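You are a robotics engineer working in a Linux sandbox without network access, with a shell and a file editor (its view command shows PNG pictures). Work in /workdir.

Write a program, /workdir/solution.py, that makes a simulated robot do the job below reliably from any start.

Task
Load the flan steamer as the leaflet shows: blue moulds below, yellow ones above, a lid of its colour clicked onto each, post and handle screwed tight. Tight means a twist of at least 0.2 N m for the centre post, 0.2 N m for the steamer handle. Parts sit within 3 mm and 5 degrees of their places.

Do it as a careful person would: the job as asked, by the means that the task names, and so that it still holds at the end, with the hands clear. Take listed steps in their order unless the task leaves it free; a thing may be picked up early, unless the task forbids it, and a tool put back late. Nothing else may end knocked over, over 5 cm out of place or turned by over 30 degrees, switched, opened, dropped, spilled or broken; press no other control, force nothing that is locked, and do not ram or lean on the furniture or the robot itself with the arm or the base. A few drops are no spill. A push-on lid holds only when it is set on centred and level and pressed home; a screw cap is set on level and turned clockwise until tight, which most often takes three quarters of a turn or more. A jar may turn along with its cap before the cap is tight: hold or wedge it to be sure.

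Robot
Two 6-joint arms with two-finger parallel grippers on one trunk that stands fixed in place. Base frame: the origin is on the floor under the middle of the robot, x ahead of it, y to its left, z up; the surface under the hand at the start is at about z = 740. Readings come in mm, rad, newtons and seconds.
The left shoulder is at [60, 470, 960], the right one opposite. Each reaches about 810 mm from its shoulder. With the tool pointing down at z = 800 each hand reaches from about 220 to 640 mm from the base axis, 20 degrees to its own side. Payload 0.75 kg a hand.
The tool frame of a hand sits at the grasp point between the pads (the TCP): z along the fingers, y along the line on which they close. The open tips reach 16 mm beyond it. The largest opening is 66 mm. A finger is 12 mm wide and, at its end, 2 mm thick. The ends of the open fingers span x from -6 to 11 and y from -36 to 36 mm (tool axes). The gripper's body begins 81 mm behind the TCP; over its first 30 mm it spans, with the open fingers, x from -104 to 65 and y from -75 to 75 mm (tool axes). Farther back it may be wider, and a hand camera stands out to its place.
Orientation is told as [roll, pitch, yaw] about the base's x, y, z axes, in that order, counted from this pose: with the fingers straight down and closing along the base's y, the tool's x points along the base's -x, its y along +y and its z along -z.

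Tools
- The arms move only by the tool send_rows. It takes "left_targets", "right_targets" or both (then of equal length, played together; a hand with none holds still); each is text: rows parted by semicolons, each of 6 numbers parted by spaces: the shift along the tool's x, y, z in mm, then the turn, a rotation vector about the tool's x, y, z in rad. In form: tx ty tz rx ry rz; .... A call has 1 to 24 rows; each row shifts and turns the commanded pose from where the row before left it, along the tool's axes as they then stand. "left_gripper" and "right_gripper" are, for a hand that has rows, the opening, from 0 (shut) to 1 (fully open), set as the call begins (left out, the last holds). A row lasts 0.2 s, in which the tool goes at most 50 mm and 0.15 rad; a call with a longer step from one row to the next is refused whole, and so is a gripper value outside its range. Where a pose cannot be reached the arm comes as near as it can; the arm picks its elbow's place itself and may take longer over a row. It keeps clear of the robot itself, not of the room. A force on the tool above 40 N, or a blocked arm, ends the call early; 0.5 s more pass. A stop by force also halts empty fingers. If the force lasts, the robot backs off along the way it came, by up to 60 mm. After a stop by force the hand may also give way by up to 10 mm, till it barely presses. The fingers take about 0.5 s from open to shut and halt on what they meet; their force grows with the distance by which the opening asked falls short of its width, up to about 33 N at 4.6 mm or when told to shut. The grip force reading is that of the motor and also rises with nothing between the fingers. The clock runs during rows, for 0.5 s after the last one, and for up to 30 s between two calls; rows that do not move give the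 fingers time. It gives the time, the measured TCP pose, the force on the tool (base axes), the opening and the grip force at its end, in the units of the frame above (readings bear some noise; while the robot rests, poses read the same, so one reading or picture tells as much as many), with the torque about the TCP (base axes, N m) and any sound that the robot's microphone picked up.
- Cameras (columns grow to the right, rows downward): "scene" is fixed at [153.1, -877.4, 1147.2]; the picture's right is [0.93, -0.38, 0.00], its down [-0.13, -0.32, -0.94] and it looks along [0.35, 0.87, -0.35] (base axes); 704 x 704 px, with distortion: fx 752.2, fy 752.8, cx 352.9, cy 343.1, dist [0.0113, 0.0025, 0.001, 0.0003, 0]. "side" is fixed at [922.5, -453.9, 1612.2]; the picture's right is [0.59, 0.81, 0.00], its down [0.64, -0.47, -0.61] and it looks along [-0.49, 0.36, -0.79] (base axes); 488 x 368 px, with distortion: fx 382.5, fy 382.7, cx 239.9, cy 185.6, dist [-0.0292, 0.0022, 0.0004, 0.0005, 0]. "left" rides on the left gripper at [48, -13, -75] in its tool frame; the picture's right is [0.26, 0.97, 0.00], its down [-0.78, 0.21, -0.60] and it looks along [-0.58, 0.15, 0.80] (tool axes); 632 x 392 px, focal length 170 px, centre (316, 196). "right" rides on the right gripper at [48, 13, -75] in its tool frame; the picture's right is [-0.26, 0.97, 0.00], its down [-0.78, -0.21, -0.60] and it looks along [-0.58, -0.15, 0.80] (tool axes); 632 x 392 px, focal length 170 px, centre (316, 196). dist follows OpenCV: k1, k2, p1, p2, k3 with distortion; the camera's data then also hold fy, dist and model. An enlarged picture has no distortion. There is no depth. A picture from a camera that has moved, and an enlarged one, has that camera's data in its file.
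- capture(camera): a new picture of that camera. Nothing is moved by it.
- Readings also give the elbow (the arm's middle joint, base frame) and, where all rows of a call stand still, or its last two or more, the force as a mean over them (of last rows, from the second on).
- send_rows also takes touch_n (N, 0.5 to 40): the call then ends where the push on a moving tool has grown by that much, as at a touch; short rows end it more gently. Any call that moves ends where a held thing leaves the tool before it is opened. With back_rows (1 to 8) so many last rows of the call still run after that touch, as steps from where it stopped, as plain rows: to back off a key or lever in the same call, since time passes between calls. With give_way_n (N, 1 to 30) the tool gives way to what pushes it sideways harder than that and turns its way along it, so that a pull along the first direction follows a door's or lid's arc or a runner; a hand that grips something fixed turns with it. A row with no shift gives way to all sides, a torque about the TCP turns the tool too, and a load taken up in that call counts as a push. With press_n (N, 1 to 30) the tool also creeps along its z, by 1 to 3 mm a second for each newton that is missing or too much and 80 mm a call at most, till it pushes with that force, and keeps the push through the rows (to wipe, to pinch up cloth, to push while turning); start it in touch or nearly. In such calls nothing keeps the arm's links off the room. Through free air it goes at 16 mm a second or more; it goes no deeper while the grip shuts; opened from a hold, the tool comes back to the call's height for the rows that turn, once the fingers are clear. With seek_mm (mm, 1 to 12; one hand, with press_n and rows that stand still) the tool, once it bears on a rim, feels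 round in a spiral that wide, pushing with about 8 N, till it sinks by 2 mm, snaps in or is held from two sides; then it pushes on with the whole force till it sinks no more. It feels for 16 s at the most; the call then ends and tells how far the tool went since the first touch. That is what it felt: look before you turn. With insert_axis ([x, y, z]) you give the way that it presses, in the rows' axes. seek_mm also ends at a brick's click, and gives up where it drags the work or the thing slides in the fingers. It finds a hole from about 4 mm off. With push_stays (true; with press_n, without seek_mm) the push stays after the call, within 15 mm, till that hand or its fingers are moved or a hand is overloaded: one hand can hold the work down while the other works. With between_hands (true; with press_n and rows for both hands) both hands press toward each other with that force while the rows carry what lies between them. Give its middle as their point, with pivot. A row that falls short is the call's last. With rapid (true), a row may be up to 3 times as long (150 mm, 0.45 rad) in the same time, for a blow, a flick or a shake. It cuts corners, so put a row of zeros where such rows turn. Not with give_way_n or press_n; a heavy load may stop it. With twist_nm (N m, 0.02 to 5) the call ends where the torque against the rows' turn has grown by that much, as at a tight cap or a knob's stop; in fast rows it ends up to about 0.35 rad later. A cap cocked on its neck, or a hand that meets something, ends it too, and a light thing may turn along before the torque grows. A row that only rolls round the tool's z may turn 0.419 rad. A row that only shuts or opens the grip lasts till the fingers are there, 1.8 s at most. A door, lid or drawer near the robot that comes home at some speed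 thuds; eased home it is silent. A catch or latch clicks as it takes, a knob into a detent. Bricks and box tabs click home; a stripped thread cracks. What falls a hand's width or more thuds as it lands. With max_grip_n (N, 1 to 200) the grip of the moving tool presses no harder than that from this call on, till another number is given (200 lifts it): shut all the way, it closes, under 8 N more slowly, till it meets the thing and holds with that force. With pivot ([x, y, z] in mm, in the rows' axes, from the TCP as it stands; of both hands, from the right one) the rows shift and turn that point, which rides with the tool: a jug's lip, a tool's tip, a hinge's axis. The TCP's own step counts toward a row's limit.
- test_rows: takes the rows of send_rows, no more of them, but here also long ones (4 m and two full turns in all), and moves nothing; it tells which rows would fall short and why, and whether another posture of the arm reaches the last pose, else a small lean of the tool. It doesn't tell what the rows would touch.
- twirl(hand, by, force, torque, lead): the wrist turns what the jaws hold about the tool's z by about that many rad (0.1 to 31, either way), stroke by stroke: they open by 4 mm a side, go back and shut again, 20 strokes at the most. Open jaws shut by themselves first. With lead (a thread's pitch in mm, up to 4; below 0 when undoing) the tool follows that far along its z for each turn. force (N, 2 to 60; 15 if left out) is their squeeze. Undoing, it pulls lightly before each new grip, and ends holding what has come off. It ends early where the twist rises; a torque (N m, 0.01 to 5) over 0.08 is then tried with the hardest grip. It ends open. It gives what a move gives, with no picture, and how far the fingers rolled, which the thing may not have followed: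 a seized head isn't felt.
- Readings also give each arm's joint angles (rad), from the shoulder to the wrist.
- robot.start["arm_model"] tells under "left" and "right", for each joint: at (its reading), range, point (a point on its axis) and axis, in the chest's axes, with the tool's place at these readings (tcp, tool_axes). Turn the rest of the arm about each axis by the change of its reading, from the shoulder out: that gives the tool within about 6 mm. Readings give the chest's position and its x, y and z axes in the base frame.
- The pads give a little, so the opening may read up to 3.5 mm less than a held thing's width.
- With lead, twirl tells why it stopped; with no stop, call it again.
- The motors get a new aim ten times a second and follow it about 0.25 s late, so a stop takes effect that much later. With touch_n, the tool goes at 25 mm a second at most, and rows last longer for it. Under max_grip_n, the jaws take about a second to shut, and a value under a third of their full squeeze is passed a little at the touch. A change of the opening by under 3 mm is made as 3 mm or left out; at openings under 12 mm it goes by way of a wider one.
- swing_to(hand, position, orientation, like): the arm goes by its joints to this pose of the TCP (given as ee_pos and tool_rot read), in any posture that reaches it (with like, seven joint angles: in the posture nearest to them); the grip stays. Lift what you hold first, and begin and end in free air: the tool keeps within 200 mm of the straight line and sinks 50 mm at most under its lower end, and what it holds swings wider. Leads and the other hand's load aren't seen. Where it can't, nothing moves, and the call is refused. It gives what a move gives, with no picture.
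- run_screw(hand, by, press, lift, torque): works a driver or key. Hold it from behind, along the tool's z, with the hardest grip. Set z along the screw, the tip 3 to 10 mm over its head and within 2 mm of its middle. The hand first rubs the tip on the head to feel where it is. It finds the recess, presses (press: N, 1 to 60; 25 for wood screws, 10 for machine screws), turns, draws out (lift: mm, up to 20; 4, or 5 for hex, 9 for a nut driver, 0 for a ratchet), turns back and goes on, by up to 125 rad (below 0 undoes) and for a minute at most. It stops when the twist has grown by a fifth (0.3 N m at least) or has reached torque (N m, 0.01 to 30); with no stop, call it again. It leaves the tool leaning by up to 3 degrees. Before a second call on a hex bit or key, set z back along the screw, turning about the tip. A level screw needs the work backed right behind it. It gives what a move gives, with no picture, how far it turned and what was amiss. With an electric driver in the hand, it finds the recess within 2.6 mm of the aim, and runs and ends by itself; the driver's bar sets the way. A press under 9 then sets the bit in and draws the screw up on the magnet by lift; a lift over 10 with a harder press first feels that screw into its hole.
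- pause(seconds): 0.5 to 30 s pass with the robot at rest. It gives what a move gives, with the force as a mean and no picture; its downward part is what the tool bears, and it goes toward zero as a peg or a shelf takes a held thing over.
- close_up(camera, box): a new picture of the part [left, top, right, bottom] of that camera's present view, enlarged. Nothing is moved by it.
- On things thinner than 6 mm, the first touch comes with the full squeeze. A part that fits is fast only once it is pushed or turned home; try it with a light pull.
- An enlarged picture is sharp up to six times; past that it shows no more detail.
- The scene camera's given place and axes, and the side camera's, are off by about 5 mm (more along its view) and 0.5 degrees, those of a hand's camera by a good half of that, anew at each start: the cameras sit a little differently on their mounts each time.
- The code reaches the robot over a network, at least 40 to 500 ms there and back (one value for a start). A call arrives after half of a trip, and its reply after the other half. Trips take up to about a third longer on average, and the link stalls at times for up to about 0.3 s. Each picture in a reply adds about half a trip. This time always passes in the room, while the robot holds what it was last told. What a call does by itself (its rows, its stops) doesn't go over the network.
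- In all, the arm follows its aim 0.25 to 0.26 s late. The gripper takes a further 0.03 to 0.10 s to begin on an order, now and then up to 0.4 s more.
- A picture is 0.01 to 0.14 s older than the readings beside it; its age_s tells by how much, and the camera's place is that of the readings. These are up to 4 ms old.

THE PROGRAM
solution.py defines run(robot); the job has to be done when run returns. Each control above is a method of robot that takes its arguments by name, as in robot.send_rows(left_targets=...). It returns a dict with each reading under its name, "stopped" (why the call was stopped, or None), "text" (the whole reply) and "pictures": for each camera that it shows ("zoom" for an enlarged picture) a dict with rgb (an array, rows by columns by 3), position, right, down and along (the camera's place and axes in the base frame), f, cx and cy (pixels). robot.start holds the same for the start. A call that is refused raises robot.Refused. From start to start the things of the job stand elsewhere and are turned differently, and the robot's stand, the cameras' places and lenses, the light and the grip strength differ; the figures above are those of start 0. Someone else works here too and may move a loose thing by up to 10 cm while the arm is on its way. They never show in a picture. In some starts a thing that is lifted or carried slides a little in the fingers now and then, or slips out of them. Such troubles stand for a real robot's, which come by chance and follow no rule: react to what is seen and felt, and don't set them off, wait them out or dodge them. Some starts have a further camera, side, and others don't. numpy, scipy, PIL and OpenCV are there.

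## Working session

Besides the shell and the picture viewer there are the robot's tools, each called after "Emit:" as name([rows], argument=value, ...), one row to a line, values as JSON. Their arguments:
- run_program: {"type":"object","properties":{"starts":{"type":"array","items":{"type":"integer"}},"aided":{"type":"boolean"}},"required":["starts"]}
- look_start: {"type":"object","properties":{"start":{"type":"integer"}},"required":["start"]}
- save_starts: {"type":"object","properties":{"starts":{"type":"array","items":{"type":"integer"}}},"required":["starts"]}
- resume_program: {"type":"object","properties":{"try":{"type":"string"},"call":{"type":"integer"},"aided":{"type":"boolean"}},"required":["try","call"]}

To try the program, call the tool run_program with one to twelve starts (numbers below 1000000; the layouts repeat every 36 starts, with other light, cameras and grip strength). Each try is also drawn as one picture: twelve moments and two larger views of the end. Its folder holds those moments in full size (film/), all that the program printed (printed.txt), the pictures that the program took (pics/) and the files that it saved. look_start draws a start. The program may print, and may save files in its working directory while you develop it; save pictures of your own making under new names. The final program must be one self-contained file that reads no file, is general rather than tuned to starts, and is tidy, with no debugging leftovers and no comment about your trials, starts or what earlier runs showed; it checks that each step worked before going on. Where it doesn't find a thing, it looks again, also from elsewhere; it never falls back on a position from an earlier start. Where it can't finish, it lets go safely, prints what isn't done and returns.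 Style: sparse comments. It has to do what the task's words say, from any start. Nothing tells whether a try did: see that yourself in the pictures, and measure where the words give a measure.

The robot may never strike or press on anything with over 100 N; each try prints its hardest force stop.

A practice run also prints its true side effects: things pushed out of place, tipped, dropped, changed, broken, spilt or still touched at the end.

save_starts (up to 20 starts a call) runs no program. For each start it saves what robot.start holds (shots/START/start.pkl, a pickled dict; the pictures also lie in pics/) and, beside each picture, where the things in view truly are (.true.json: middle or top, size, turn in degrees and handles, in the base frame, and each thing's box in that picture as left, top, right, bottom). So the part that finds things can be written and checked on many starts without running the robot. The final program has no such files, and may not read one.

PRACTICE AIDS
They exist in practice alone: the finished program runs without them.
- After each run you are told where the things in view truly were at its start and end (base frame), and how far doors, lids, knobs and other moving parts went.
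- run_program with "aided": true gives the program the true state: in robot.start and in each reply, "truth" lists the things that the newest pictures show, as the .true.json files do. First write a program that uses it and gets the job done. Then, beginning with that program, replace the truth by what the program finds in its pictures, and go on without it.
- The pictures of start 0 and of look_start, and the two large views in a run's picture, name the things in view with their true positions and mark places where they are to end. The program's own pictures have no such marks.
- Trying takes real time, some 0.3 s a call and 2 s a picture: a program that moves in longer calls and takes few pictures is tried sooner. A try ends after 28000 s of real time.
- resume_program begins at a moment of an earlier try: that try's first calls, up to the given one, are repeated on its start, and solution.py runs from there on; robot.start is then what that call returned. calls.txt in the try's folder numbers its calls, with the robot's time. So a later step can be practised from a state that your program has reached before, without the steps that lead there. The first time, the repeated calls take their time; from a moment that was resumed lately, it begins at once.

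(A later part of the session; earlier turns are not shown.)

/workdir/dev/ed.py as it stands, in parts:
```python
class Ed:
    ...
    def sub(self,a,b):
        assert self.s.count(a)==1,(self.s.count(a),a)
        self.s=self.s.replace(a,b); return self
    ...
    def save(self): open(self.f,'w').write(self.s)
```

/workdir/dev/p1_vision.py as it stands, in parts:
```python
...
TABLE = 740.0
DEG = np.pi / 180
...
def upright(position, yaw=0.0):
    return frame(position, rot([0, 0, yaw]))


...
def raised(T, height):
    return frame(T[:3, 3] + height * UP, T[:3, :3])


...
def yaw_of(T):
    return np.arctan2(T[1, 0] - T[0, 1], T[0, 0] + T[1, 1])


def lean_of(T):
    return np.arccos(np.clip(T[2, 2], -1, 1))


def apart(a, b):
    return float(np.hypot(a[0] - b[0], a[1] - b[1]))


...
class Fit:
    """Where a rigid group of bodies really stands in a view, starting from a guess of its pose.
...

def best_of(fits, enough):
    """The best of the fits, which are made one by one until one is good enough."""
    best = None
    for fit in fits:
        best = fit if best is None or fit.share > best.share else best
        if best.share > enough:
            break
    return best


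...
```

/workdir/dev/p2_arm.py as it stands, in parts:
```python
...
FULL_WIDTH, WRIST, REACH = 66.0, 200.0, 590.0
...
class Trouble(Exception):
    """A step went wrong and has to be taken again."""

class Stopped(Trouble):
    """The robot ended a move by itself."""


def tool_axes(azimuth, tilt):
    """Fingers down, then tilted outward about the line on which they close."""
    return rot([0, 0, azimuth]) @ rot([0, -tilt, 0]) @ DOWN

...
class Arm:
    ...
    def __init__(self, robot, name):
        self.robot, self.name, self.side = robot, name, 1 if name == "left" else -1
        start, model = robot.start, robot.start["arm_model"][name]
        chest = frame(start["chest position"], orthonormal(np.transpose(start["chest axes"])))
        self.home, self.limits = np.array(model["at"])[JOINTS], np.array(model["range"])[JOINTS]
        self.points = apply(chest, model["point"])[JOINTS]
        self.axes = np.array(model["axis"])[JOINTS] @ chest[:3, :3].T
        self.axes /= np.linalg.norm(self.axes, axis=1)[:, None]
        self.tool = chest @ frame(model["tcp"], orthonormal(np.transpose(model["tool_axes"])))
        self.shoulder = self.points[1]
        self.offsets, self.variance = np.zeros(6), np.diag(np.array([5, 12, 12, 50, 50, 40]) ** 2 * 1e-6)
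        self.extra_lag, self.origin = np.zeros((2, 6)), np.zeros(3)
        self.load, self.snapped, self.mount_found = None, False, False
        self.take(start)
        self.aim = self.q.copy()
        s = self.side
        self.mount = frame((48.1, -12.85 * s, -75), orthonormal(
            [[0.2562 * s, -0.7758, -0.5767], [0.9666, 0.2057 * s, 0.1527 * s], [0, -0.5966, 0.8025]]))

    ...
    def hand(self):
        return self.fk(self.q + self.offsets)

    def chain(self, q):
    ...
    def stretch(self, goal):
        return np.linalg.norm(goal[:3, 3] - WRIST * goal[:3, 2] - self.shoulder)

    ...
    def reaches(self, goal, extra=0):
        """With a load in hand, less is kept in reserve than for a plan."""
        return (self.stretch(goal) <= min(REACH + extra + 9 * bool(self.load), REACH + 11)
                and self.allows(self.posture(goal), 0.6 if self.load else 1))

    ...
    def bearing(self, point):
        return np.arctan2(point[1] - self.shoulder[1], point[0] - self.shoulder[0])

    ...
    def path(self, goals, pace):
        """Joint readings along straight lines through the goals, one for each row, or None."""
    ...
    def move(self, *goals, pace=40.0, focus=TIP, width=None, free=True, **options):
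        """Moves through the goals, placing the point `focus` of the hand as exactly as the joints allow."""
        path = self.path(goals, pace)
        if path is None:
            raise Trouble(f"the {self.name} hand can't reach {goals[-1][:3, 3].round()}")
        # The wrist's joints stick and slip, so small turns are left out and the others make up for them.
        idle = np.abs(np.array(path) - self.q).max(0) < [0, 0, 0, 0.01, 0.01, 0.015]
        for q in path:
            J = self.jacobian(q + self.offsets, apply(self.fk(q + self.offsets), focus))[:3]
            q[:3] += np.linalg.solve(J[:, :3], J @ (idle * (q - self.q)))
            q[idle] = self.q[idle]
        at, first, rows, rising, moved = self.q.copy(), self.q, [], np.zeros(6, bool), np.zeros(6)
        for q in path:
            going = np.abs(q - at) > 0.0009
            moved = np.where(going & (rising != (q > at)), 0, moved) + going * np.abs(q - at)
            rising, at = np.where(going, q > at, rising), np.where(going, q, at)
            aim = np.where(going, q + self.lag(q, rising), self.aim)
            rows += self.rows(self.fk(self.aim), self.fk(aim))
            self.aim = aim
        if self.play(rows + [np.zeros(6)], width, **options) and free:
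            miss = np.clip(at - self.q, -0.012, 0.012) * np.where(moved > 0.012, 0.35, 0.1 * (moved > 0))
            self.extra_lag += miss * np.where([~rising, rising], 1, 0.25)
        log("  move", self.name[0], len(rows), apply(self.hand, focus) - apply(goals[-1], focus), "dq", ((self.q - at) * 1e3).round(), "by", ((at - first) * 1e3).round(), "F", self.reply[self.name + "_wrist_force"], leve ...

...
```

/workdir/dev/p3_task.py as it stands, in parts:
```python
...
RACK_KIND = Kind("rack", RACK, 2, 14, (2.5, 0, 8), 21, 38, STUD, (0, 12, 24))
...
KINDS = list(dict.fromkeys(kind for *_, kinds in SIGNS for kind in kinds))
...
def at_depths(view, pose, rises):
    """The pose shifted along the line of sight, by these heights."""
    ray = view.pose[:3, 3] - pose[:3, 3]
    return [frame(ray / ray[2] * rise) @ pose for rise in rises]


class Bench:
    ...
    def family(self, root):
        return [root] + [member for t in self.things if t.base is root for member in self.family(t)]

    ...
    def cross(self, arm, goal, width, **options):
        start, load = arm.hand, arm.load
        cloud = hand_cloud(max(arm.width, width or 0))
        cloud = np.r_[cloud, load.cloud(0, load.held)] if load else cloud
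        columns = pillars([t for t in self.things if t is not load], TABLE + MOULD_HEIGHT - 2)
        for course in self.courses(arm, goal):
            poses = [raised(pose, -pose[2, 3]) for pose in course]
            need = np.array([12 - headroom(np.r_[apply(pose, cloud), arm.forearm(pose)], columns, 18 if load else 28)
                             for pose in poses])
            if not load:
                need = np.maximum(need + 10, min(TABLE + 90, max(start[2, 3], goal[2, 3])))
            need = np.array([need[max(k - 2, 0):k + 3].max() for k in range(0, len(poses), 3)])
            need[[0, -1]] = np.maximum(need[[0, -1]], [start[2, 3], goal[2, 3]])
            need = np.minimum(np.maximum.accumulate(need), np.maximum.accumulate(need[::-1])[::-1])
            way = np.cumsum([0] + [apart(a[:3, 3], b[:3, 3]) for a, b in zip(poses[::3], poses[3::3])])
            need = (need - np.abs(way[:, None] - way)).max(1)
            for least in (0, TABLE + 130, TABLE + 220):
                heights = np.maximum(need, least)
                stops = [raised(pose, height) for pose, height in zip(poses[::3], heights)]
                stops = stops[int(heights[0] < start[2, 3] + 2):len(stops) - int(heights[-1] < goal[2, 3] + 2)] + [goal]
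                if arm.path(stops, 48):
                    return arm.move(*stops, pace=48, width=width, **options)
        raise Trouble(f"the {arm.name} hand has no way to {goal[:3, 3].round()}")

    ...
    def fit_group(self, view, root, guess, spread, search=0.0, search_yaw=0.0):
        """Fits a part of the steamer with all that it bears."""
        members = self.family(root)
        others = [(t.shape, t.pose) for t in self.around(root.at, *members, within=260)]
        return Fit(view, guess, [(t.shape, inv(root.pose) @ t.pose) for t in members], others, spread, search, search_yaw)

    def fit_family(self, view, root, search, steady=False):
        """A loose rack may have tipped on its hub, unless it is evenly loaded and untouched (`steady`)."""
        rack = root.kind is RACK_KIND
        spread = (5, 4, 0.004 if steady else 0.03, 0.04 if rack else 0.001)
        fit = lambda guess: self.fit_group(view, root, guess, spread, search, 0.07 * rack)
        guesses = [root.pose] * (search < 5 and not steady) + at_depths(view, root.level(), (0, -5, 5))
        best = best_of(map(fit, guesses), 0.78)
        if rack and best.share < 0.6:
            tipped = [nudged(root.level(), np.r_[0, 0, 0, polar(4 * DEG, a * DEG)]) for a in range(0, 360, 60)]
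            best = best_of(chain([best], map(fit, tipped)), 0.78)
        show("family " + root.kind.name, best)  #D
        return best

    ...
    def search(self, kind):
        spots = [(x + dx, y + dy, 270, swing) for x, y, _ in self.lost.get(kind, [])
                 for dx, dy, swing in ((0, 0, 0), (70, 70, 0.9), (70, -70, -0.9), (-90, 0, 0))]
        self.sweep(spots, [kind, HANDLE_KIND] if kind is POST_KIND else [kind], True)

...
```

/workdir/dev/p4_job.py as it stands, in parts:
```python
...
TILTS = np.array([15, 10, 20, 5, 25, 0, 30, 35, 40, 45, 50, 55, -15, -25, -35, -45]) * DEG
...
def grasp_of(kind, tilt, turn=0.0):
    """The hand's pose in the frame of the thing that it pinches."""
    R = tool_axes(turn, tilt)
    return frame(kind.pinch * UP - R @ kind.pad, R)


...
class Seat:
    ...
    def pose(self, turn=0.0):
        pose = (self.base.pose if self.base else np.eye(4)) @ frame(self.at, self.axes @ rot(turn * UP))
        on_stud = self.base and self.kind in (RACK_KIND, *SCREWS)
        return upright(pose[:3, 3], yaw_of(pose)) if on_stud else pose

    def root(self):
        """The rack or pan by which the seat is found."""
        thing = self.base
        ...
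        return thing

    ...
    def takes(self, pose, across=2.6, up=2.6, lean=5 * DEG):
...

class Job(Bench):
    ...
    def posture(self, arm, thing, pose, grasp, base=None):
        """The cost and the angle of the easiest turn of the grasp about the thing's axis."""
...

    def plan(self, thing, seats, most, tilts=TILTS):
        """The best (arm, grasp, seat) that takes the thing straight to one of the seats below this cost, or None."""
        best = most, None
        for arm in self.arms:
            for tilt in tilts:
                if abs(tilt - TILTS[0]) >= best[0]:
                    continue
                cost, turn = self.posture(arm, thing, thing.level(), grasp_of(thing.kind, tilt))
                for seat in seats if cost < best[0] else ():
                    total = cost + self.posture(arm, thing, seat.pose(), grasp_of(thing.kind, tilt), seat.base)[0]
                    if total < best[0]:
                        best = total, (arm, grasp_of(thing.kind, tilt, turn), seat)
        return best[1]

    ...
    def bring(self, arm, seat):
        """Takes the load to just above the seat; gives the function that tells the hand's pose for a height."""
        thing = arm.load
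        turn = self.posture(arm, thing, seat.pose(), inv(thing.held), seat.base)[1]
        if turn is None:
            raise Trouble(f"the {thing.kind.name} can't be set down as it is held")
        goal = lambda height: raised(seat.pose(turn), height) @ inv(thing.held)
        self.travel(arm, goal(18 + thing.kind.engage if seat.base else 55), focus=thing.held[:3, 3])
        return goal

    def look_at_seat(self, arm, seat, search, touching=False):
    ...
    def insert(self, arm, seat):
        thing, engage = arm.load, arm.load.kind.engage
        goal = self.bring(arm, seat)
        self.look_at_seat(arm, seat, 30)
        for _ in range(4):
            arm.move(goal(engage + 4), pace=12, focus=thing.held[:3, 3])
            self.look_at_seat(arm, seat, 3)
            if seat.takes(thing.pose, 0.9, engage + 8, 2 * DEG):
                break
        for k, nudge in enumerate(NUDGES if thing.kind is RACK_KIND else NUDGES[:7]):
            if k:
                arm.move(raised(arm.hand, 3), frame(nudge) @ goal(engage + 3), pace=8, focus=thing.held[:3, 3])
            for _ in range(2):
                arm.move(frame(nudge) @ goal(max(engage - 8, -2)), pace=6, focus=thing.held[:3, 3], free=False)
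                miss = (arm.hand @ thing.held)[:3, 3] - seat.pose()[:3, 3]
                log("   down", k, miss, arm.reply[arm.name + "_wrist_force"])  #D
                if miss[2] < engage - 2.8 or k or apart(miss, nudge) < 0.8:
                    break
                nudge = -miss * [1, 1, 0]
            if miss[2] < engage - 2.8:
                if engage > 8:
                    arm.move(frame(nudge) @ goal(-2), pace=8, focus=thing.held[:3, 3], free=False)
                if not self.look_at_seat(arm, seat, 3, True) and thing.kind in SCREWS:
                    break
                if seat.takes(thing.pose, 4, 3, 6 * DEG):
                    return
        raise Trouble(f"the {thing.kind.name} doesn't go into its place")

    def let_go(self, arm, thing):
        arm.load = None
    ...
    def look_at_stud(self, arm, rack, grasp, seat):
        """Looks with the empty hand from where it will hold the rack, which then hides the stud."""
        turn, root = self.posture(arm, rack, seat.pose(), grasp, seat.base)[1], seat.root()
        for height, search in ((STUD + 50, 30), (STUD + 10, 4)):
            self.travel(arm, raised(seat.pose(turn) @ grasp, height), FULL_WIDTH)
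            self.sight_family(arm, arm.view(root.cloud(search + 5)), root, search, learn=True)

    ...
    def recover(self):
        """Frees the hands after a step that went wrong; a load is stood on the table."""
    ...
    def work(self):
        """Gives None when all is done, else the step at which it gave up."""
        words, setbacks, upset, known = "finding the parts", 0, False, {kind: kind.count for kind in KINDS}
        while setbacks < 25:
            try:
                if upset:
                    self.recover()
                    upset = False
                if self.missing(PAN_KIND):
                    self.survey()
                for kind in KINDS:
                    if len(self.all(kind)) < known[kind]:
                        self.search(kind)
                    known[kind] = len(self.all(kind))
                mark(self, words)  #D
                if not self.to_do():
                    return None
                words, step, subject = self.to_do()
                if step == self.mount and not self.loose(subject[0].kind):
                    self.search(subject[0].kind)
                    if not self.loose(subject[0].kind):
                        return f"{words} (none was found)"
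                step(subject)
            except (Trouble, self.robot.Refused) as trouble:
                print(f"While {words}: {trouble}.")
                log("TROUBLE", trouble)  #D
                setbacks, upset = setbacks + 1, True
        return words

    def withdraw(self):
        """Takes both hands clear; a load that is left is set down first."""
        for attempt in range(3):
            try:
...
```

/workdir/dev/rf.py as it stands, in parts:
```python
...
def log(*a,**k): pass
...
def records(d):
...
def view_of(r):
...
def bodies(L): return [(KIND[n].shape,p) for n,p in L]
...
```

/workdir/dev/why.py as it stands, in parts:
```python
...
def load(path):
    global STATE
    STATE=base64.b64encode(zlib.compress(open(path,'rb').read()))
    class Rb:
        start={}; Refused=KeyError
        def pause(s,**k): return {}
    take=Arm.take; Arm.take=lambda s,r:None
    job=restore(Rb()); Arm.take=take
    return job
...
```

View /tmp/m.jpg

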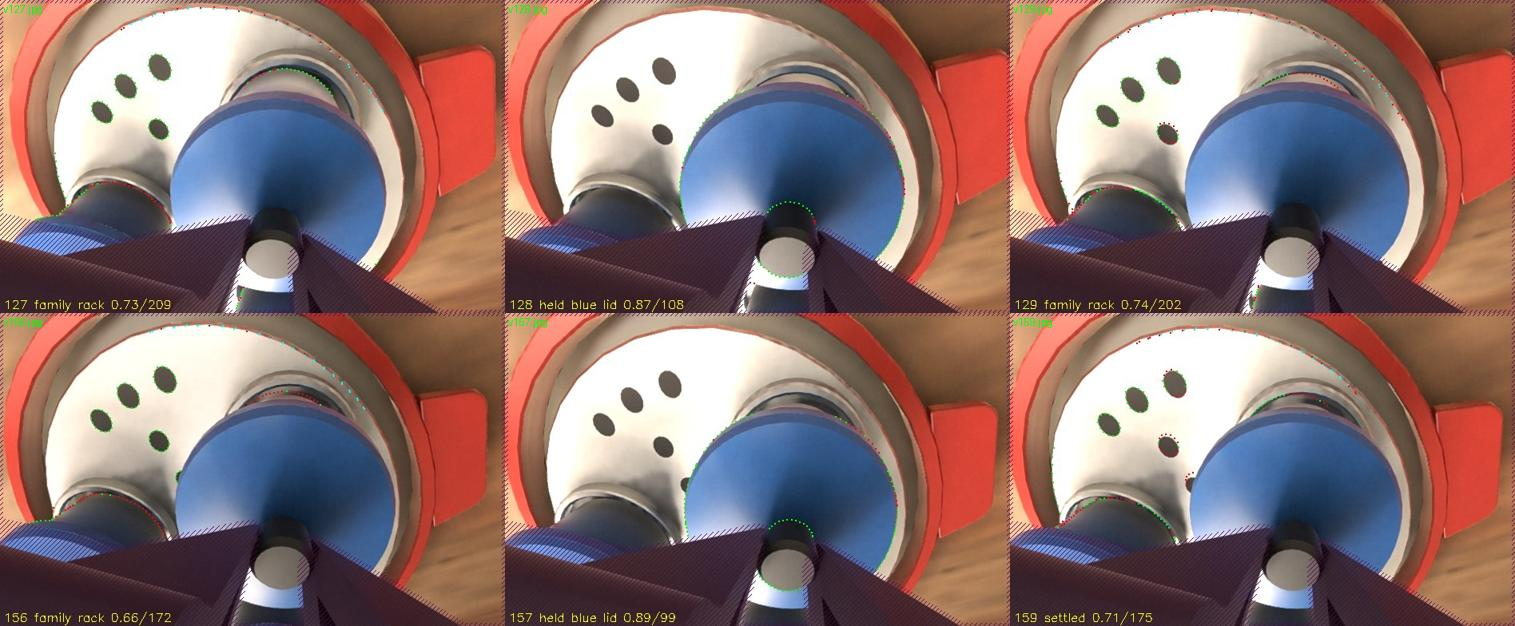

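```bash
cd /workdir/dev; grep -h "^mount\|^shift" ../runs/029_start49/log.txt ../runs/029_start76/log.txt ../runs/029_start23/log.txt; cat play.py; cat dbg.py | head -40; ls; for r in ../runs/029*; do echo $r $(grep -c TROUBLE $r/log.txt) $(grep -c "down [1-9]" $r/log.txt) $(tail -1 $r/printed.txt); done
```

```text
mount left [ 5.2 -1.6 -5.6  0.1  0.3  0.1] 0.97
mount right [ 3.1 -0.1  1.5 -0.   0.2  0. ] 0.97
mount left [ 3.  -1.1 -0.9 -0.3 -0.2 -0.1] 0.99
mount right [ 0.   0.9  5.6 -0.   0.1 -0. ] 0.98
shift [-18.6  -2.9   0.1]
mount left [-0.3 -0.8 -1.8 -0.1  0.  -0.2] 0.92
mount right [ 6.4  0.9 -6.5  0.2  0.2 -0.1] 0.97
import re,sys,numpy as np
for d in sys.argv[1:]:
    print('==',d); last=None; ev=''
    for l in open(d+'/log.txt'):
        if l.startswith(('MOUNT','ALIGN','TIGHTEN','RELAY')): ev=' '.join(l.split()[:3])+' '+(re.search(r'(left|right) tilt \d+',l) or [''])[0]
        if l.startswith('   press') and 'True' in l: ev+=' press '+l[l.index('['):l.index(']')+1]
        if l.startswith('TRUTH'):
            T=[(n,*map(float,v)) for n,*v in re.findall(r'(\w+)\(([-\d.]+) ([-\d.]+) ([-\d.]+) y([-\d.]+) t([-\d.]+)\)',l)]
            out=[]
            for r in [t for t in T if t[0]=='rack']:
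                s='rack%d(%d,%d y%d t%d)'%(r[3],r[1],r[2],(r[4]+90+60)%120-60,r[5]); ms=[]
                for m in [t for t in T if t[0]=='mould' and abs(t[3]-r[3]-3)<10]:
                    dx,dy=m[1]-r[1],m[2]-r[2]; a=np.degrees(np.arctan2(dy,dx)); ms.append((round(a/120)%3,'[%d: r%+.1f t%+.1f z%d tilt%d]'%(round(a/120)%3,np.hypot(dx,dy)-52,np.radians((a-r[4]-90+60)%120-60)*52,m[3]-r[3],m[5])))
                out.append(s+' '+' '.join(m for _,m in sorted(ms)))
            o=' || '.join(out)
            if o!=last and o: print(ev.ljust(58),o)
            last=o
def overlay(fit, text='', im=None):
    v=fit.view
    if im is None:
        im=np.clip(v.rgb*1.15,0,255).astype(np.uint8)
        im[(v.free==0)&(np.indices(v.free.shape).sum(0)%6==0)]=(90,0,90)
    P,N,C=fit.edges()
    if len(P):
        uv=v.project(P); off=v.match(uv,N,C,3); sc=v.scale(P.mean(0))
        for (x,y),o,c in zip(uv,off,C):
            col=(255,0,0) if np.isnan(o) or abs(o)>max(1,0.3*sc) else (0,255,0) if c.any() else (0,255,255)
            cv2.rectangle(im,(int(x),int(y)),(int(x)+1,int(y)+1),col,-1)
    if text is not None:
        cv2.putText(im,'%s sh %.2f n %d'%(text,fit.share,fit.count),(4,im.shape[0]-6),0,0.45,(255,255,0))
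    return im
an3.py
an3b.pkl
an3b.py
an4.py
b1.py
b2.py
base0.py
build.py
bundle.py
d_.py
dbg.py
dropper.py
dry.py
dry2.py
e.py
e1.py
e2.py
e3.py
e4.py
e5.py
ed.py
f1.py
f2.py
full.py
g1.py
g2.py
g3.py
g4.py
g5.py
g6.py
geo1.py
geo2.py
geo3.py
geo4.py
geo5.py
geo5b.py
h1.py
h2.py
h3.py
hb.py
hd.py
hooks.py
k1.py
kin.py
layouts.py
lg.sh
lying.pkl
m.png
m1.png
m2.png
mont.py
ms.py
mt.py
o1.txt
o2.txt
o3.txt
old_p3.py
p1_v2.py
p1_vision.py
p2_arm.py
p3_task.py
p3_v1.py
p3_v2.py
p4_job.py
p4_v2.py
play.py
plot.py
rackposes.pkl
rc.py
rf.py
rim.py
rr.py
s1.py
t1.py
t2.py
t3.py
t4.py
t5.py
t6.py
why.py
x1.py
x10.py
x2.py
x3.py
x4.py
x5.py
x6.py
x7.py
x8.py
x9.py
xlib.py
../runs/029_start121 0 1 The steamer is loaded. t 807.3 calls 645
../runs/029_start20 0 4 The steamer is loaded. t 836.9 calls 626
../runs/029_start21 2 3 The steamer is loaded. t 917.9 calls 645
../runs/029_start22 1 0 The steamer is loaded. t 968.1 calls 653
../runs/029_start23 4 0 The steamer is loaded. t 754.6 calls 649
../runs/029_start24 0 1 The steamer is loaded. t 810.8 calls 651
../runs/029_start25 4 0 stopped
../runs/029_start46 1 0 The steamer is loaded. t 939.8 calls 691
../runs/029_start49 3 14 The steamer is loaded. t 905.8 calls 771
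../runs/029_start54 1 0 The steamer is loaded. t 945.2 calls 673
../runs/029_start76 2 12 The steamer is loaded. t 948.2 calls 682
../runs/029_start78 0 4 The steamer is loaded. t 774.7 calls 613
```

```bash
cd /workdir/dev; cat rf.py; echo ------; cat rc.py | head -50; echo -----; cat rr.py | head -30; python - <<'E'
import re,glob,numpy as np
# z jumps of the rack between successive close looks while inserting lids
for kind in ('lid','mould','post','handle'):
  J=[];T=[]
  for f in sorted(glob.glob('../runs/029*/log.txt')):
    cur=None;prev=None;down=False
    for l in open(f):
        if l.startswith('MOUNT'): cur=l.split('[')[0]; prev=None; down=False
        if l.startswith(('MARK','TROUBLE')): cur=None
        if cur and kind in cur:
            if l.startswith('   down'): down=True
            m=re.search(r'(family rack|settled) \| \[(.*?)\] lean ([\d.]+).*sh ([\d.]+)',l)
            if m: last=np.array(m[2].split(),float)
            if l.startswith('   off'):
                if prev is not None: (T if down else J).append(last[2]-prev[2])
                prev=last
  for n,a in (('free',J),('touch',T)):
    a=np.array(a); print(kind,n,len(a),np.round(np.percentile(a,[0,5,25,50,75,95,100]),1))
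E
```

```text
"""Offline replay of logged fits."""
import json,glob,pickle,sys
for f in ('p1_vision.py','p2_arm.py','p3_task.py','p4_job.py','dbg.py'): exec(open('/workdir/dev/'+f).read())
from PIL import Image
np.set_printoptions(linewidth=220, suppress=True, precision=1)
def log(*a,**k): pass
def show(*a): pass
KIND={k.name:k for k in [v for v in list(globals().values()) if isinstance(v,Kind)]+[*MOULD_KINDS.values(),*LID_KINDS.values()]}
_J={}
def records(d):
    d='/workdir/runs/'+d; out=[]
    with open(d+'/fits.pkl','rb') as f:
        while True:
            try: r=pickle.load(f); r['dir']=d; out.append(r)
            except EOFError: return out
def view_of(r):
    d=r['dir']
    if d not in _J: _J[d]=[(p,json.load(open(p))) for p in sorted(glob.glob(d+'/pics/*.json')) if 'true' not in p]
    pos,f,cx,cy=r['src']
    p,j=min(_J[d],key=lambda pj:np.abs(np.array(pj[1]['position'])-pos).sum()+abs(pj[1].get('f',0)-f)+abs(pj[1]['cx']-cx)+abs(pj[1]['cy']-cy))
    j=dict(j,rgb=np.array(Image.open(p[:-5]+'.png').convert('RGB')))
    return View(j,r['args'][3],r['hidden'])
def bodies(L): return [(KIND[n].shape,p) for n,p in L]
def sheet(ims,cols=3,out='/workdir/dev/m.png',scale=1):
    ims=list(ims); ims+=[np.zeros_like(ims[0])]*(-len(ims)%cols)
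    im=np.vstack([np.hstack(ims[i:i+cols]) for i in range(0,len(ims),cols)])
    Image.fromarray(cv2.resize(im,None,fx=scale,fy=scale,interpolation=cv2.INTER_AREA)).save(out)
------
import re,sys,numpy as np
for d in sys.argv[1:]:
    print('==',d); last=None
    for l in open(d+'/log.txt'):
        if l.startswith('TRUTH'):
            T=[(n,*map(float,v)) for n,*v in re.findall(r'(\w+)\(([-\d.]+) ([-\d.]+) ([-\d.]+) y([-\d.]+) t([-\d.]+)\)',l)]
            p=[t for t in T if t[0]=='pan']
            if not p: continue
            p=p[0]
            o=' '.join('%s%d(%+d,%+d y%d t%d)'%(t[0],t[3],t[1]-p[1],t[2]-p[2],t[4],t[5]) for t in T if t[0] in('rack','post'))
            if o!=last: print(p[1:3],o)
            last=o
-----
import json,sys
exec(open('p1_vision.py').read()); exec(open('dbg.py').read())
from PIL import Image
def load(d,n):
    j=json.load(open(f'{d}/pics/{n}.json')); j['rgb']=np.array(Image.open(f'{d}/pics/{n}.png').convert('RGB'))
    return View(j,frame(j['position'],orthonormal(np.transpose([j['right'],j['down'],j['along']]))))
def best(v,at):
    fs=[Fit(v,g,alone(RACK),(),(15,15,0.1,0.2),32,60*DEG) for dz in(-15,0,15) for g in [upright(np.array(at)+[0,0,dz])]]
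    f=max(fs,key=lambda f:f.share*f.count)
    for _ in range(2): f=Fit(v,f.pose,alone(RACK),(),(15,15,0.1,0.2),3)
    return f
if __name__=='__main__':
  out=[]
  for d,n,at in [('../runs/021_start1','119_zoom',(440,185,758)),('../runs/021_start1','117_zoom',(440,185,758))]:
    v=load(d,n); f=best(v,at); print(f.pose[:3,3],lean_of(f.pose)/DEG,f.share,f.count)
    for z in (9.5,):
        g=np.mgrid[-90:90:0.25,-90:90:0.25].reshape(2,-1).T
        uv=v.project(apply(f.pose,np.c_[g,np.full(len(g),z)])).reshape(720,720,2).astype(np.float32)
        im=cv2.remap(v.rgb,uv,None,cv2.INTER_CUBIC); im=np.clip((im-90)*2.2,0,255).astype(np.uint8)
        for c,r in [(c,r) for c in RINGS for r in (25,27.8)]+[((0,0),82),((0,0),11)]:
            for a in np.arange(0,360,6)*DEG:
                p=(np.array(c[:2])+polar(r,a)[:2]+90)*4; cv2.circle(im,(int(round(p[1])),int(round(p[0]))),1,(255,0,0),-1)
        out.append(im)
  Image.fromarray(np.hstack(out)).save('m.png')
lid free 199 [-3.1 -1.1 -0.5 -0.1  0.5  1.1  3.5]
lid touch 72 [-7.1 -2.  -0.6  0.   0.5  1.3  1.6]
mould free 189 [-2.1 -1.1 -0.4  0.   0.4  1.   2.4]
mould touch 66 [-2.  -1.1 -0.5  0.1  0.6  1.1  2.5]
post free 28 [-1.1 -0.8 -0.3  0.   0.3  0.6  0.8]
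post touch 11 [-0.7 -0.6 -0.4  0.2  0.3  0.6  0.6]
handle free 22 [-1.4 -1.  -0.4 -0.1  0.5  1.   1.2]
handle touch 11 [-0.5 -0.4 -0.2  0.1  0.2  0.9  1.4]
```

```bash
cd /workdir/dev; cat > z1.py <<'E'
exec(open('rf.py').read())
for d,ns in (('029_start49',(115,129,158,170,176,142)),('029_start76',(144,159))):
    R=records(d)
    for n in ns:
        r=[x for x in R if x['n']==n][0]; prev=[x for x in R if x['n']<n and x['name'] in('family rack','settled')][-1]
        v=view_of(r); print(d,n,'prev',prev['pose'][:3,3],'%.1f'%(lean_of(prev['pose'])/DEG),'was',r['pose'][:3,3],'%.1f'%(lean_of(r['pose'])/DEG),'%.2f'%r['share'],r['args'][1:3])
        for up in (4,1.5,0.8):
          for lean in (0.03,0.015):
            f=Fit(v,prev['pose'],bodies(r['parts']),bodies(r['others']),(5,up,lean,0.04),3,0.07)
            print('    ',up,lean,f.pose[:3,3],'%.1f %.2f'%(lean_of(f.pose)/DEG,f.share),f.count)
E
python z1.py
```

```text
029_start49 115 prev [452.5  72.7 758.9] 0.4 was [452.3  73.1 758.8] 0.1 0.82 (((5, 4, 0.03, 0.04), 3, 0.07), {})
     4 0.03 [452.3  73.1 758.8] 0.1 0.82 261
     4 0.015 [452.3  73.1 758.8] 0.1 0.82 261
     1.5 0.03 [452.3  73.1 758.8] 0.1 0.82 261
     1.5 0.015 [452.3  73.1 758.8] 0.1 0.82 261
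     0.8 0.03 [452.3  73.1 758.8] 0.1 0.82 261
     0.8 0.015 [452.3  73.1 758.8] 0.1 0.82 261
029_start49 129 prev [446.6  90.4 758.6] 0.2 was [446.6  89.8 754.7] 2.3 0.74 (((5, 4, 0.03, 0.04), 3, 0.07), {})
     4 0.03 [446.6  91.5 757.4] 0.9 0.65 207
     4 0.015 [446.6  91.5 757.5] 0.8 0.65 205
     1.5 0.03 [446.6  91.5 757.5] 0.9 0.66 207
     1.5 0.015 [446.6  91.5 757.5] 0.8 0.65 205
     0.8 0.03 [446.6  91.5 757.5] 0.8 0.66 206
     0.8 0.015 [446.6  91.5 757.6] 0.7 0.66 204
029_start49 158 prev [445.7  90.5 758. ] 0.1 was [445.9  88.7 751.8] 3.2 0.65 (((5, 4, 0.03, 0.04), 3, 0.07), {})
     4 0.03 [445.9  90.1 757.5] 2.8 0.64 186
     4 0.015 [446.   89.8 758.6] 0.2 0.64 182
     1.5 0.03 [446.   89.9 758.3] 0.9 0.63 186
     1.5 0.015 [446.   89.8 758.6] 0.3 0.64 182
     0.8 0.03 [446.   89.8 758.4] 0.7 0.64 185
     0.8 0.015 [446.   89.8 758.5] 0.3 0.65 182
029_start49 170 prev [445.7  90.2 759.1] 0.5 was [446.1  90.4 756. ] 4.2 0.76 (((5, 4, 0.004, 0.04), 3, 0.07), {})
     4 0.03 [446.5  89.4 759. ] 0.5 0.67 180
     4 0.015 [446.5  89.4 758.5] 0.4 0.60 182
     1.5 0.03 [446.5  89.4 758.8] 0.6 0.65 174
     1.5 0.015 [446.5  89.4 758.6] 0.2 0.60 184
     0.8 0.03 [446.5  89.5 758.8] 0.2 0.59 186
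     0.8 0.015 [446.5  89.5 758.9] 0.1 0.59 186
029_start49 176 prev [446.2  89.2 759. ] 0.2 was [446.2  88.9 759.2] 0.6 0.97 (((5, 4, 0.03, 0.04), 3, 0.07), {})
     4 0.03 [446.2  88.9 759.2] 0.6 0.97 137
     4 0.015 [446.2  88.9 759.2] 0.5 0.98 137
     1.5 0.03 [446.2  88.9 759.2] 0.6 0.97 137
     1.5 0.015 [446.2  88.9 759.2] 0.5 0.97 137
     0.8 0.03 [446.2  88.9 759.2] 0.6 0.97 137
     0.8 0.015 [446.2  88.9 759.2] 0.5 0.98 137
029_start49 142 prev [447.2  91.3 758.9] 0.3 was [447.5  91.2 760.2] 1.8 0.92 (((5, 4, 0.03, 0.04), 3, 0.07), {})
     4 0.03 [447.5  91.2 760.2] 1.8 0.92 207
     4 0.015 [447.5  91.2 760.2] 1.8 0.92 207
     1.5 0.03 [447.5  91.2 760.2] 1.8 0.92 207
     1.5 0.015 [447.5  91.2 760.2] 1.8 0.92 207
     0.8 0.03 [447.5  91.2 760.1] 1.8 0.92 207
     0.8 0.015 [447.5  91.2 760.1] 1.7 0.92 207
029_start76 144 prev [430.9 177.1 757. ] 0.3 was [430.6 175.4 755. ] 1.4 0.82 (((5, 4, 0.03, 0.04), 3, 0.07), {})
     4 0.03 [430.6 175.4 755. ] 1.4 0.82 211
     4 0.015 [430.5 175.7 755.7] 1.1 0.82 210
     1.5 0.03 [430.5 175.7 755.7] 1.1 0.84 209
     1.5 0.015 [430.5 175.9 756. ] 0.9 0.83 210
     0.8 0.03 [430.5 176.  756.3] 0.9 0.82 210
     0.8 0.015 [430.5 176.1 756.6] 0.8 0.81 209
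029_start76 159 prev [430.2 175.6 756.6] 0.0 was [431.  174.7 756. ] 2.1 0.78 (((5, 4, 0.03, 0.04), 3, 0.07), {})
     4 0.03 [431.  174.7 756. ] 2.1 0.78 209
     4 0.015 [431.  174.8 756.1] 1.9 0.79 210
     1.5 0.03 [431.  174.8 756. ] 2.1 0.78 210
     1.5 0.015 [431.  174.8 756.1] 1.9 0.79 210
     0.8 0.03 [431.  174.8 756.1] 2.1 0.78 209
     0.8 0.015 [431.  174.9 756.2] 1.8 0.78 210
```

```bash
cd /workdir/dev; cat ed.py; python - <<'E'
from ed import Ed
Ed('p1_vision.py').sub('''def best_of(fits, enough):
    """The best of the fits, which are made one by one until one is good enough."""
    best = None
    for fit in fits:
        best = fit if best is None or fit.share > best.share else best
''','''def best_of(fits, enough, margin=0.0):
    """The best of the fits, which are made one by one until one is good enough; a later one must win by the margin."""
    best = None
    for fit in fits:
        best = fit if best is None or fit.share > best.share + margin else best
''').save()
Ed('p3_task.py').sub('''        rack = root.kind is RACK_KIND
        spread = (5, 4, 0.004 if steady else 0.03, 0.04 if rack else 0.001)
        fit = lambda guess: self.fit_group(view, root, guess, spread, search, 0.07 * rack)
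        guesses = [root.pose] * (search < 5 and not steady) + at_depths(view, root.level(), (0, -5, 5))
        best = best_of(map(fit, guesses), 0.78)
''','''        rack, again = root.kind is RACK_KIND, search < 5
        spread = (5, 2 if again else 4, 0.004 if steady else 0.03, 0.04 if rack else 0.001)
        fit = lambda guess: self.fit_group(view, root, guess, spread, search, 0.07 * rack)
        last = upright(root.at, yaw_of(root.pose)) if steady else root.pose
        best = best_of(map(fit, [last] * again + at_depths(view, root.level(), (0, -5, 5))), 0.78, 0.09 * again)
''').sub('''            best = best_of(chain([best], map(fit, tipped)), 0.78)
''','''            best = best_of(chain([best], map(fit, tipped)), 0.78, 0.05)
''').sub('''            need = np.array([need[max(k - 2, 0):k + 3].max() for k in range(0, len(poses), 3)])
            need[[0, -1]] = np.maximum(need[[0, -1]], [start[2, 3], goal[2, 3]])
            need = np.minimum(np.maximum.accumulate(need), np.maximum.accumulate(need[::-1])[::-1])
            way = np.cumsum([0] + [apart(a[:3, 3], b[:3, 3]) for a, b in zip(poses[::3], poses[3::3])])
            need = (need - np.abs(way[:, None] - way)).max(1)
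            for least in (0, TABLE + 130, TABLE + 220):
                heights = np.maximum(need, least)
                stops = [raised(pose, height) for pose, height in zip(poses[::3], heights)]
                stops = stops[int(heights[0] < start[2, 3] + 2):len(stops) - int(heights[-1] < goal[2, 3] + 2)] + [goal]
                if arm.path(stops, 48):
''','''            need = np.array([need[max(k - 2, 0):k + 3].max() for k in range(0, len(poses), 3)])
            way = np.cumsum([0] + [apart(a[:3, 3], b[:3, 3]) for a, b in zip(poses[::3], poses[3::3])])
            ends = np.r_[start[2, 3], np.zeros(len(way) - 2), goal[2, 3]]
            for least in (ends, np.maximum(ends, TABLE + 130), np.maximum(ends, TABLE + 220), ends.min() + min(ends[[0, -1]])):
                heights = np.maximum(need, least)
                heights = np.minimum(np.maximum.accumulate(heights), np.maximum.accumulate(heights[::-1])[::-1])
                heights = (heights - np.abs(way[:, None] - way)).max(1)
                stops = [raised(pose, height) for pose, height in zip(poses[::3], heights)]
                level = np.abs(heights - ends) < 2
                stops = stops[int(level[0]):len(stops) - int(level[-1])] + [goal]
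                if arm.path(stops, 48):
''').sub("ends.min() + min(ends[[0, -1]])","min(ends[[0, -1]])").save()
Ed('p4_job.py').sub('''                if seat.takes(thing.pose, 4, 3, 6 * DEG):
                    return
        raise''','''                if seat.takes(thing.pose, 4, 3, 6 * DEG):
                    return
                arm.move(raised(arm.hand, engage + 3), pace=8, focus=thing.held[:3, 3])
                self.look_at_seat(arm, seat, 3)
        raise''').save()
E
python - <<'E'
import os; os.chdir('/workdir/dev')
exec(open('why.py').read().split("if __name__")[0])
job=load('../runs/029_start25/state81.pkl')
rack=job.family(job.pan)[1]; arm=job.left
print(arm.hand[:3,3])
arm.move=lambda *stops,**k: print(*[(s[:3,3].round(),round(arm.stretch(s))) for s in stops],sep='\n')
goal=raised(upright(rack.at)@grasp_of(rack.kind,0,arm.bearing(rack.at)-0.34),52)
job.cross(arm,goal,38)
E
```

```text
class Ed:
    def __init__(self,f): self.f=f; self.s=open(f).read()
    def sub(self,a,b):
        assert self.s.count(a)==1,(self.s.count(a),a)
        self.s=self.s.replace(a,b); return self
    def cut(self,a,b,new):
        assert self.s.count(a)==1,(self.s.count(a),a)
        i=self.s.index(a); j=self.s.index(b,i+1); self.s=self.s[:i]+new+self.s[j:]; return self
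    def save(self): open(self.f,'w').write(self.s)
[ 406.3   87.6 1010. ]
(array([406.,  88., 831.]), 479)
(array([419.,  67., 831.]), 517)
(array([432.,  47., 831.]), 555)
(array([445.,  26., 831.]), 592)
```

```bash
cd /workdir/dev; python - <<'E'
from ed import Ed
Ed('p2_arm.py').sub('''class Stopped(Trouble):
    """The robot ended a move by itself."""
''','''class Stopped(Trouble):
    """The robot ended a move by itself."""


class Short(Trouble):
    """The arm has no way to where it should go."""
''').sub('''        self.load, self.snapped, self.mount_found = None, False, False
''','''        self.load, self.snapped, self.mount_found, self.reserve = None, False, False, 0
''').sub('''min(REACH + extra + 9 * bool(self.load), REACH + 11)''','''min(REACH + extra + (9 if self.load else -self.reserve), REACH + 11)''').sub(
'''raise Trouble(f"the {self.name} hand can't reach''','''raise Short(f"the {self.name} hand can't reach''').save()
Ed('p3_task.py').sub('''raise Trouble(f"the {arm.name} hand has no way''','''raise Short(f"the {arm.name} hand has no way''').save()
Ed('p4_job.py').sub('''        words, setbacks, upset, known = "finding the parts", 0, False, {kind: kind.count for kind in KINDS}
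        while setbacks < 25:
            try:
                if upset:
                    self.recover()
                    upset = False
''','''        words, setbacks, trouble, known = "finding the parts", 0, None, {kind: kind.count for kind in KINDS}
        while setbacks < 30:
            try:
                if trouble:
                    self.recover()
''').sub('''                step(subject)
            except (Trouble, self.robot.Refused) as trouble:
                print(f"While {words}: {trouble}.")
                log("TROUBLE", trouble)  #D
                setbacks, upset = setbacks + 1, True
        return words
''','''                step(subject)
                trouble = None
            except Exception as error:
                print(f"While {words}: {error}.")
                log("TROUBLE", error, "" if isinstance(error, (Trouble, self.robot.Refused)) else __import__("traceback").format_exc())  #D
                setbacks, trouble = setbacks + 1, error
            for arm in self.arms:
                arm.reserve = (arm.reserve + 8) % 32 if isinstance(trouble, Short) else 0
        return words
''').sub('''            except (Trouble, self.robot.Refused) as trouble:
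                print(f"While withdrawing: {trouble}.")
''','''            except Exception as error:
                print(f"While withdrawing: {error}.")
''').sub('''        turn, root = self.posture(arm, rack, seat.pose(), grasp, seat.base)[1], seat.root()
''','''        turn, root = self.turn_at(arm, rack, seat, grasp), seat.root()
''').sub('''        turn = self.posture(arm, thing, seat.pose(), inv(thing.held), seat.base)[1]
        if turn is None:
            raise Trouble(f"the {thing.kind.name} can't be set down as it is held")
''','''        turn = self.turn_at(arm, thing, seat, inv(thing.held))
''').sub('''    def plan(self, thing, seats, most, tilts=TILTS):''','''    def turn_at(self, arm, thing, seat, grasp):
        turn = self.posture(arm, thing, seat.pose(), grasp, seat.base)[1]
        if turn is None:
            raise Trouble(f"the {thing.kind.name} can't be set down with this grasp")
        return turn

    def plan(self, thing, seats, most, tilts=TILTS):''').save()
E
sed -i 's/^    take=Arm.take; Arm.take=lambda s,r:None/    Arm.reserve=0; take=Arm.take; Arm.take=lambda s,r:None/' why.py
timeout 550 python dry.py 25 9; python build.py full.py
```

```text
25 7s R:r15/-1>2 [l0,2.8] M:r15/1>-2 M:r20/-9>-1 M:l25/2>0 L:l20/0>-1 L:l15/-2>-1 L:l10/0>0 P:l15/1>0 [l20,1.4] H:l30/0>T(336,-104) R:l15/-1>0 [l15,1.4] M:l15/0>-1 M:l10/0>-1 M:l15/27>0 L:r15/1>-2 L:r30/1>-1 L:r25/-39>T(300,156) L:l20/-27>0 H:r25/7>2 [l20,1.0]
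9 19s R:r25/0>0 [l15,1.0] M:r25/2>1 M:r30/-26>1 M:l20/2>2 L:l15/0>0 L:l15/1>0 L:l25/32>2 P:l40/1>0 [l25,1.0] H:l55/-8>T(360,-81) R:l15/-1>0 [l25,1.0] M:l15/-1>0 M:l20/17>0 M:l25/34>2 L:r20/-1>1 L:r15/-2>T(300,-164) L:r10/0>T(300,13) L:l30/14>0 L:l30/22>2 H:l25/1>0 [l35,1.0]
1946 lines
```

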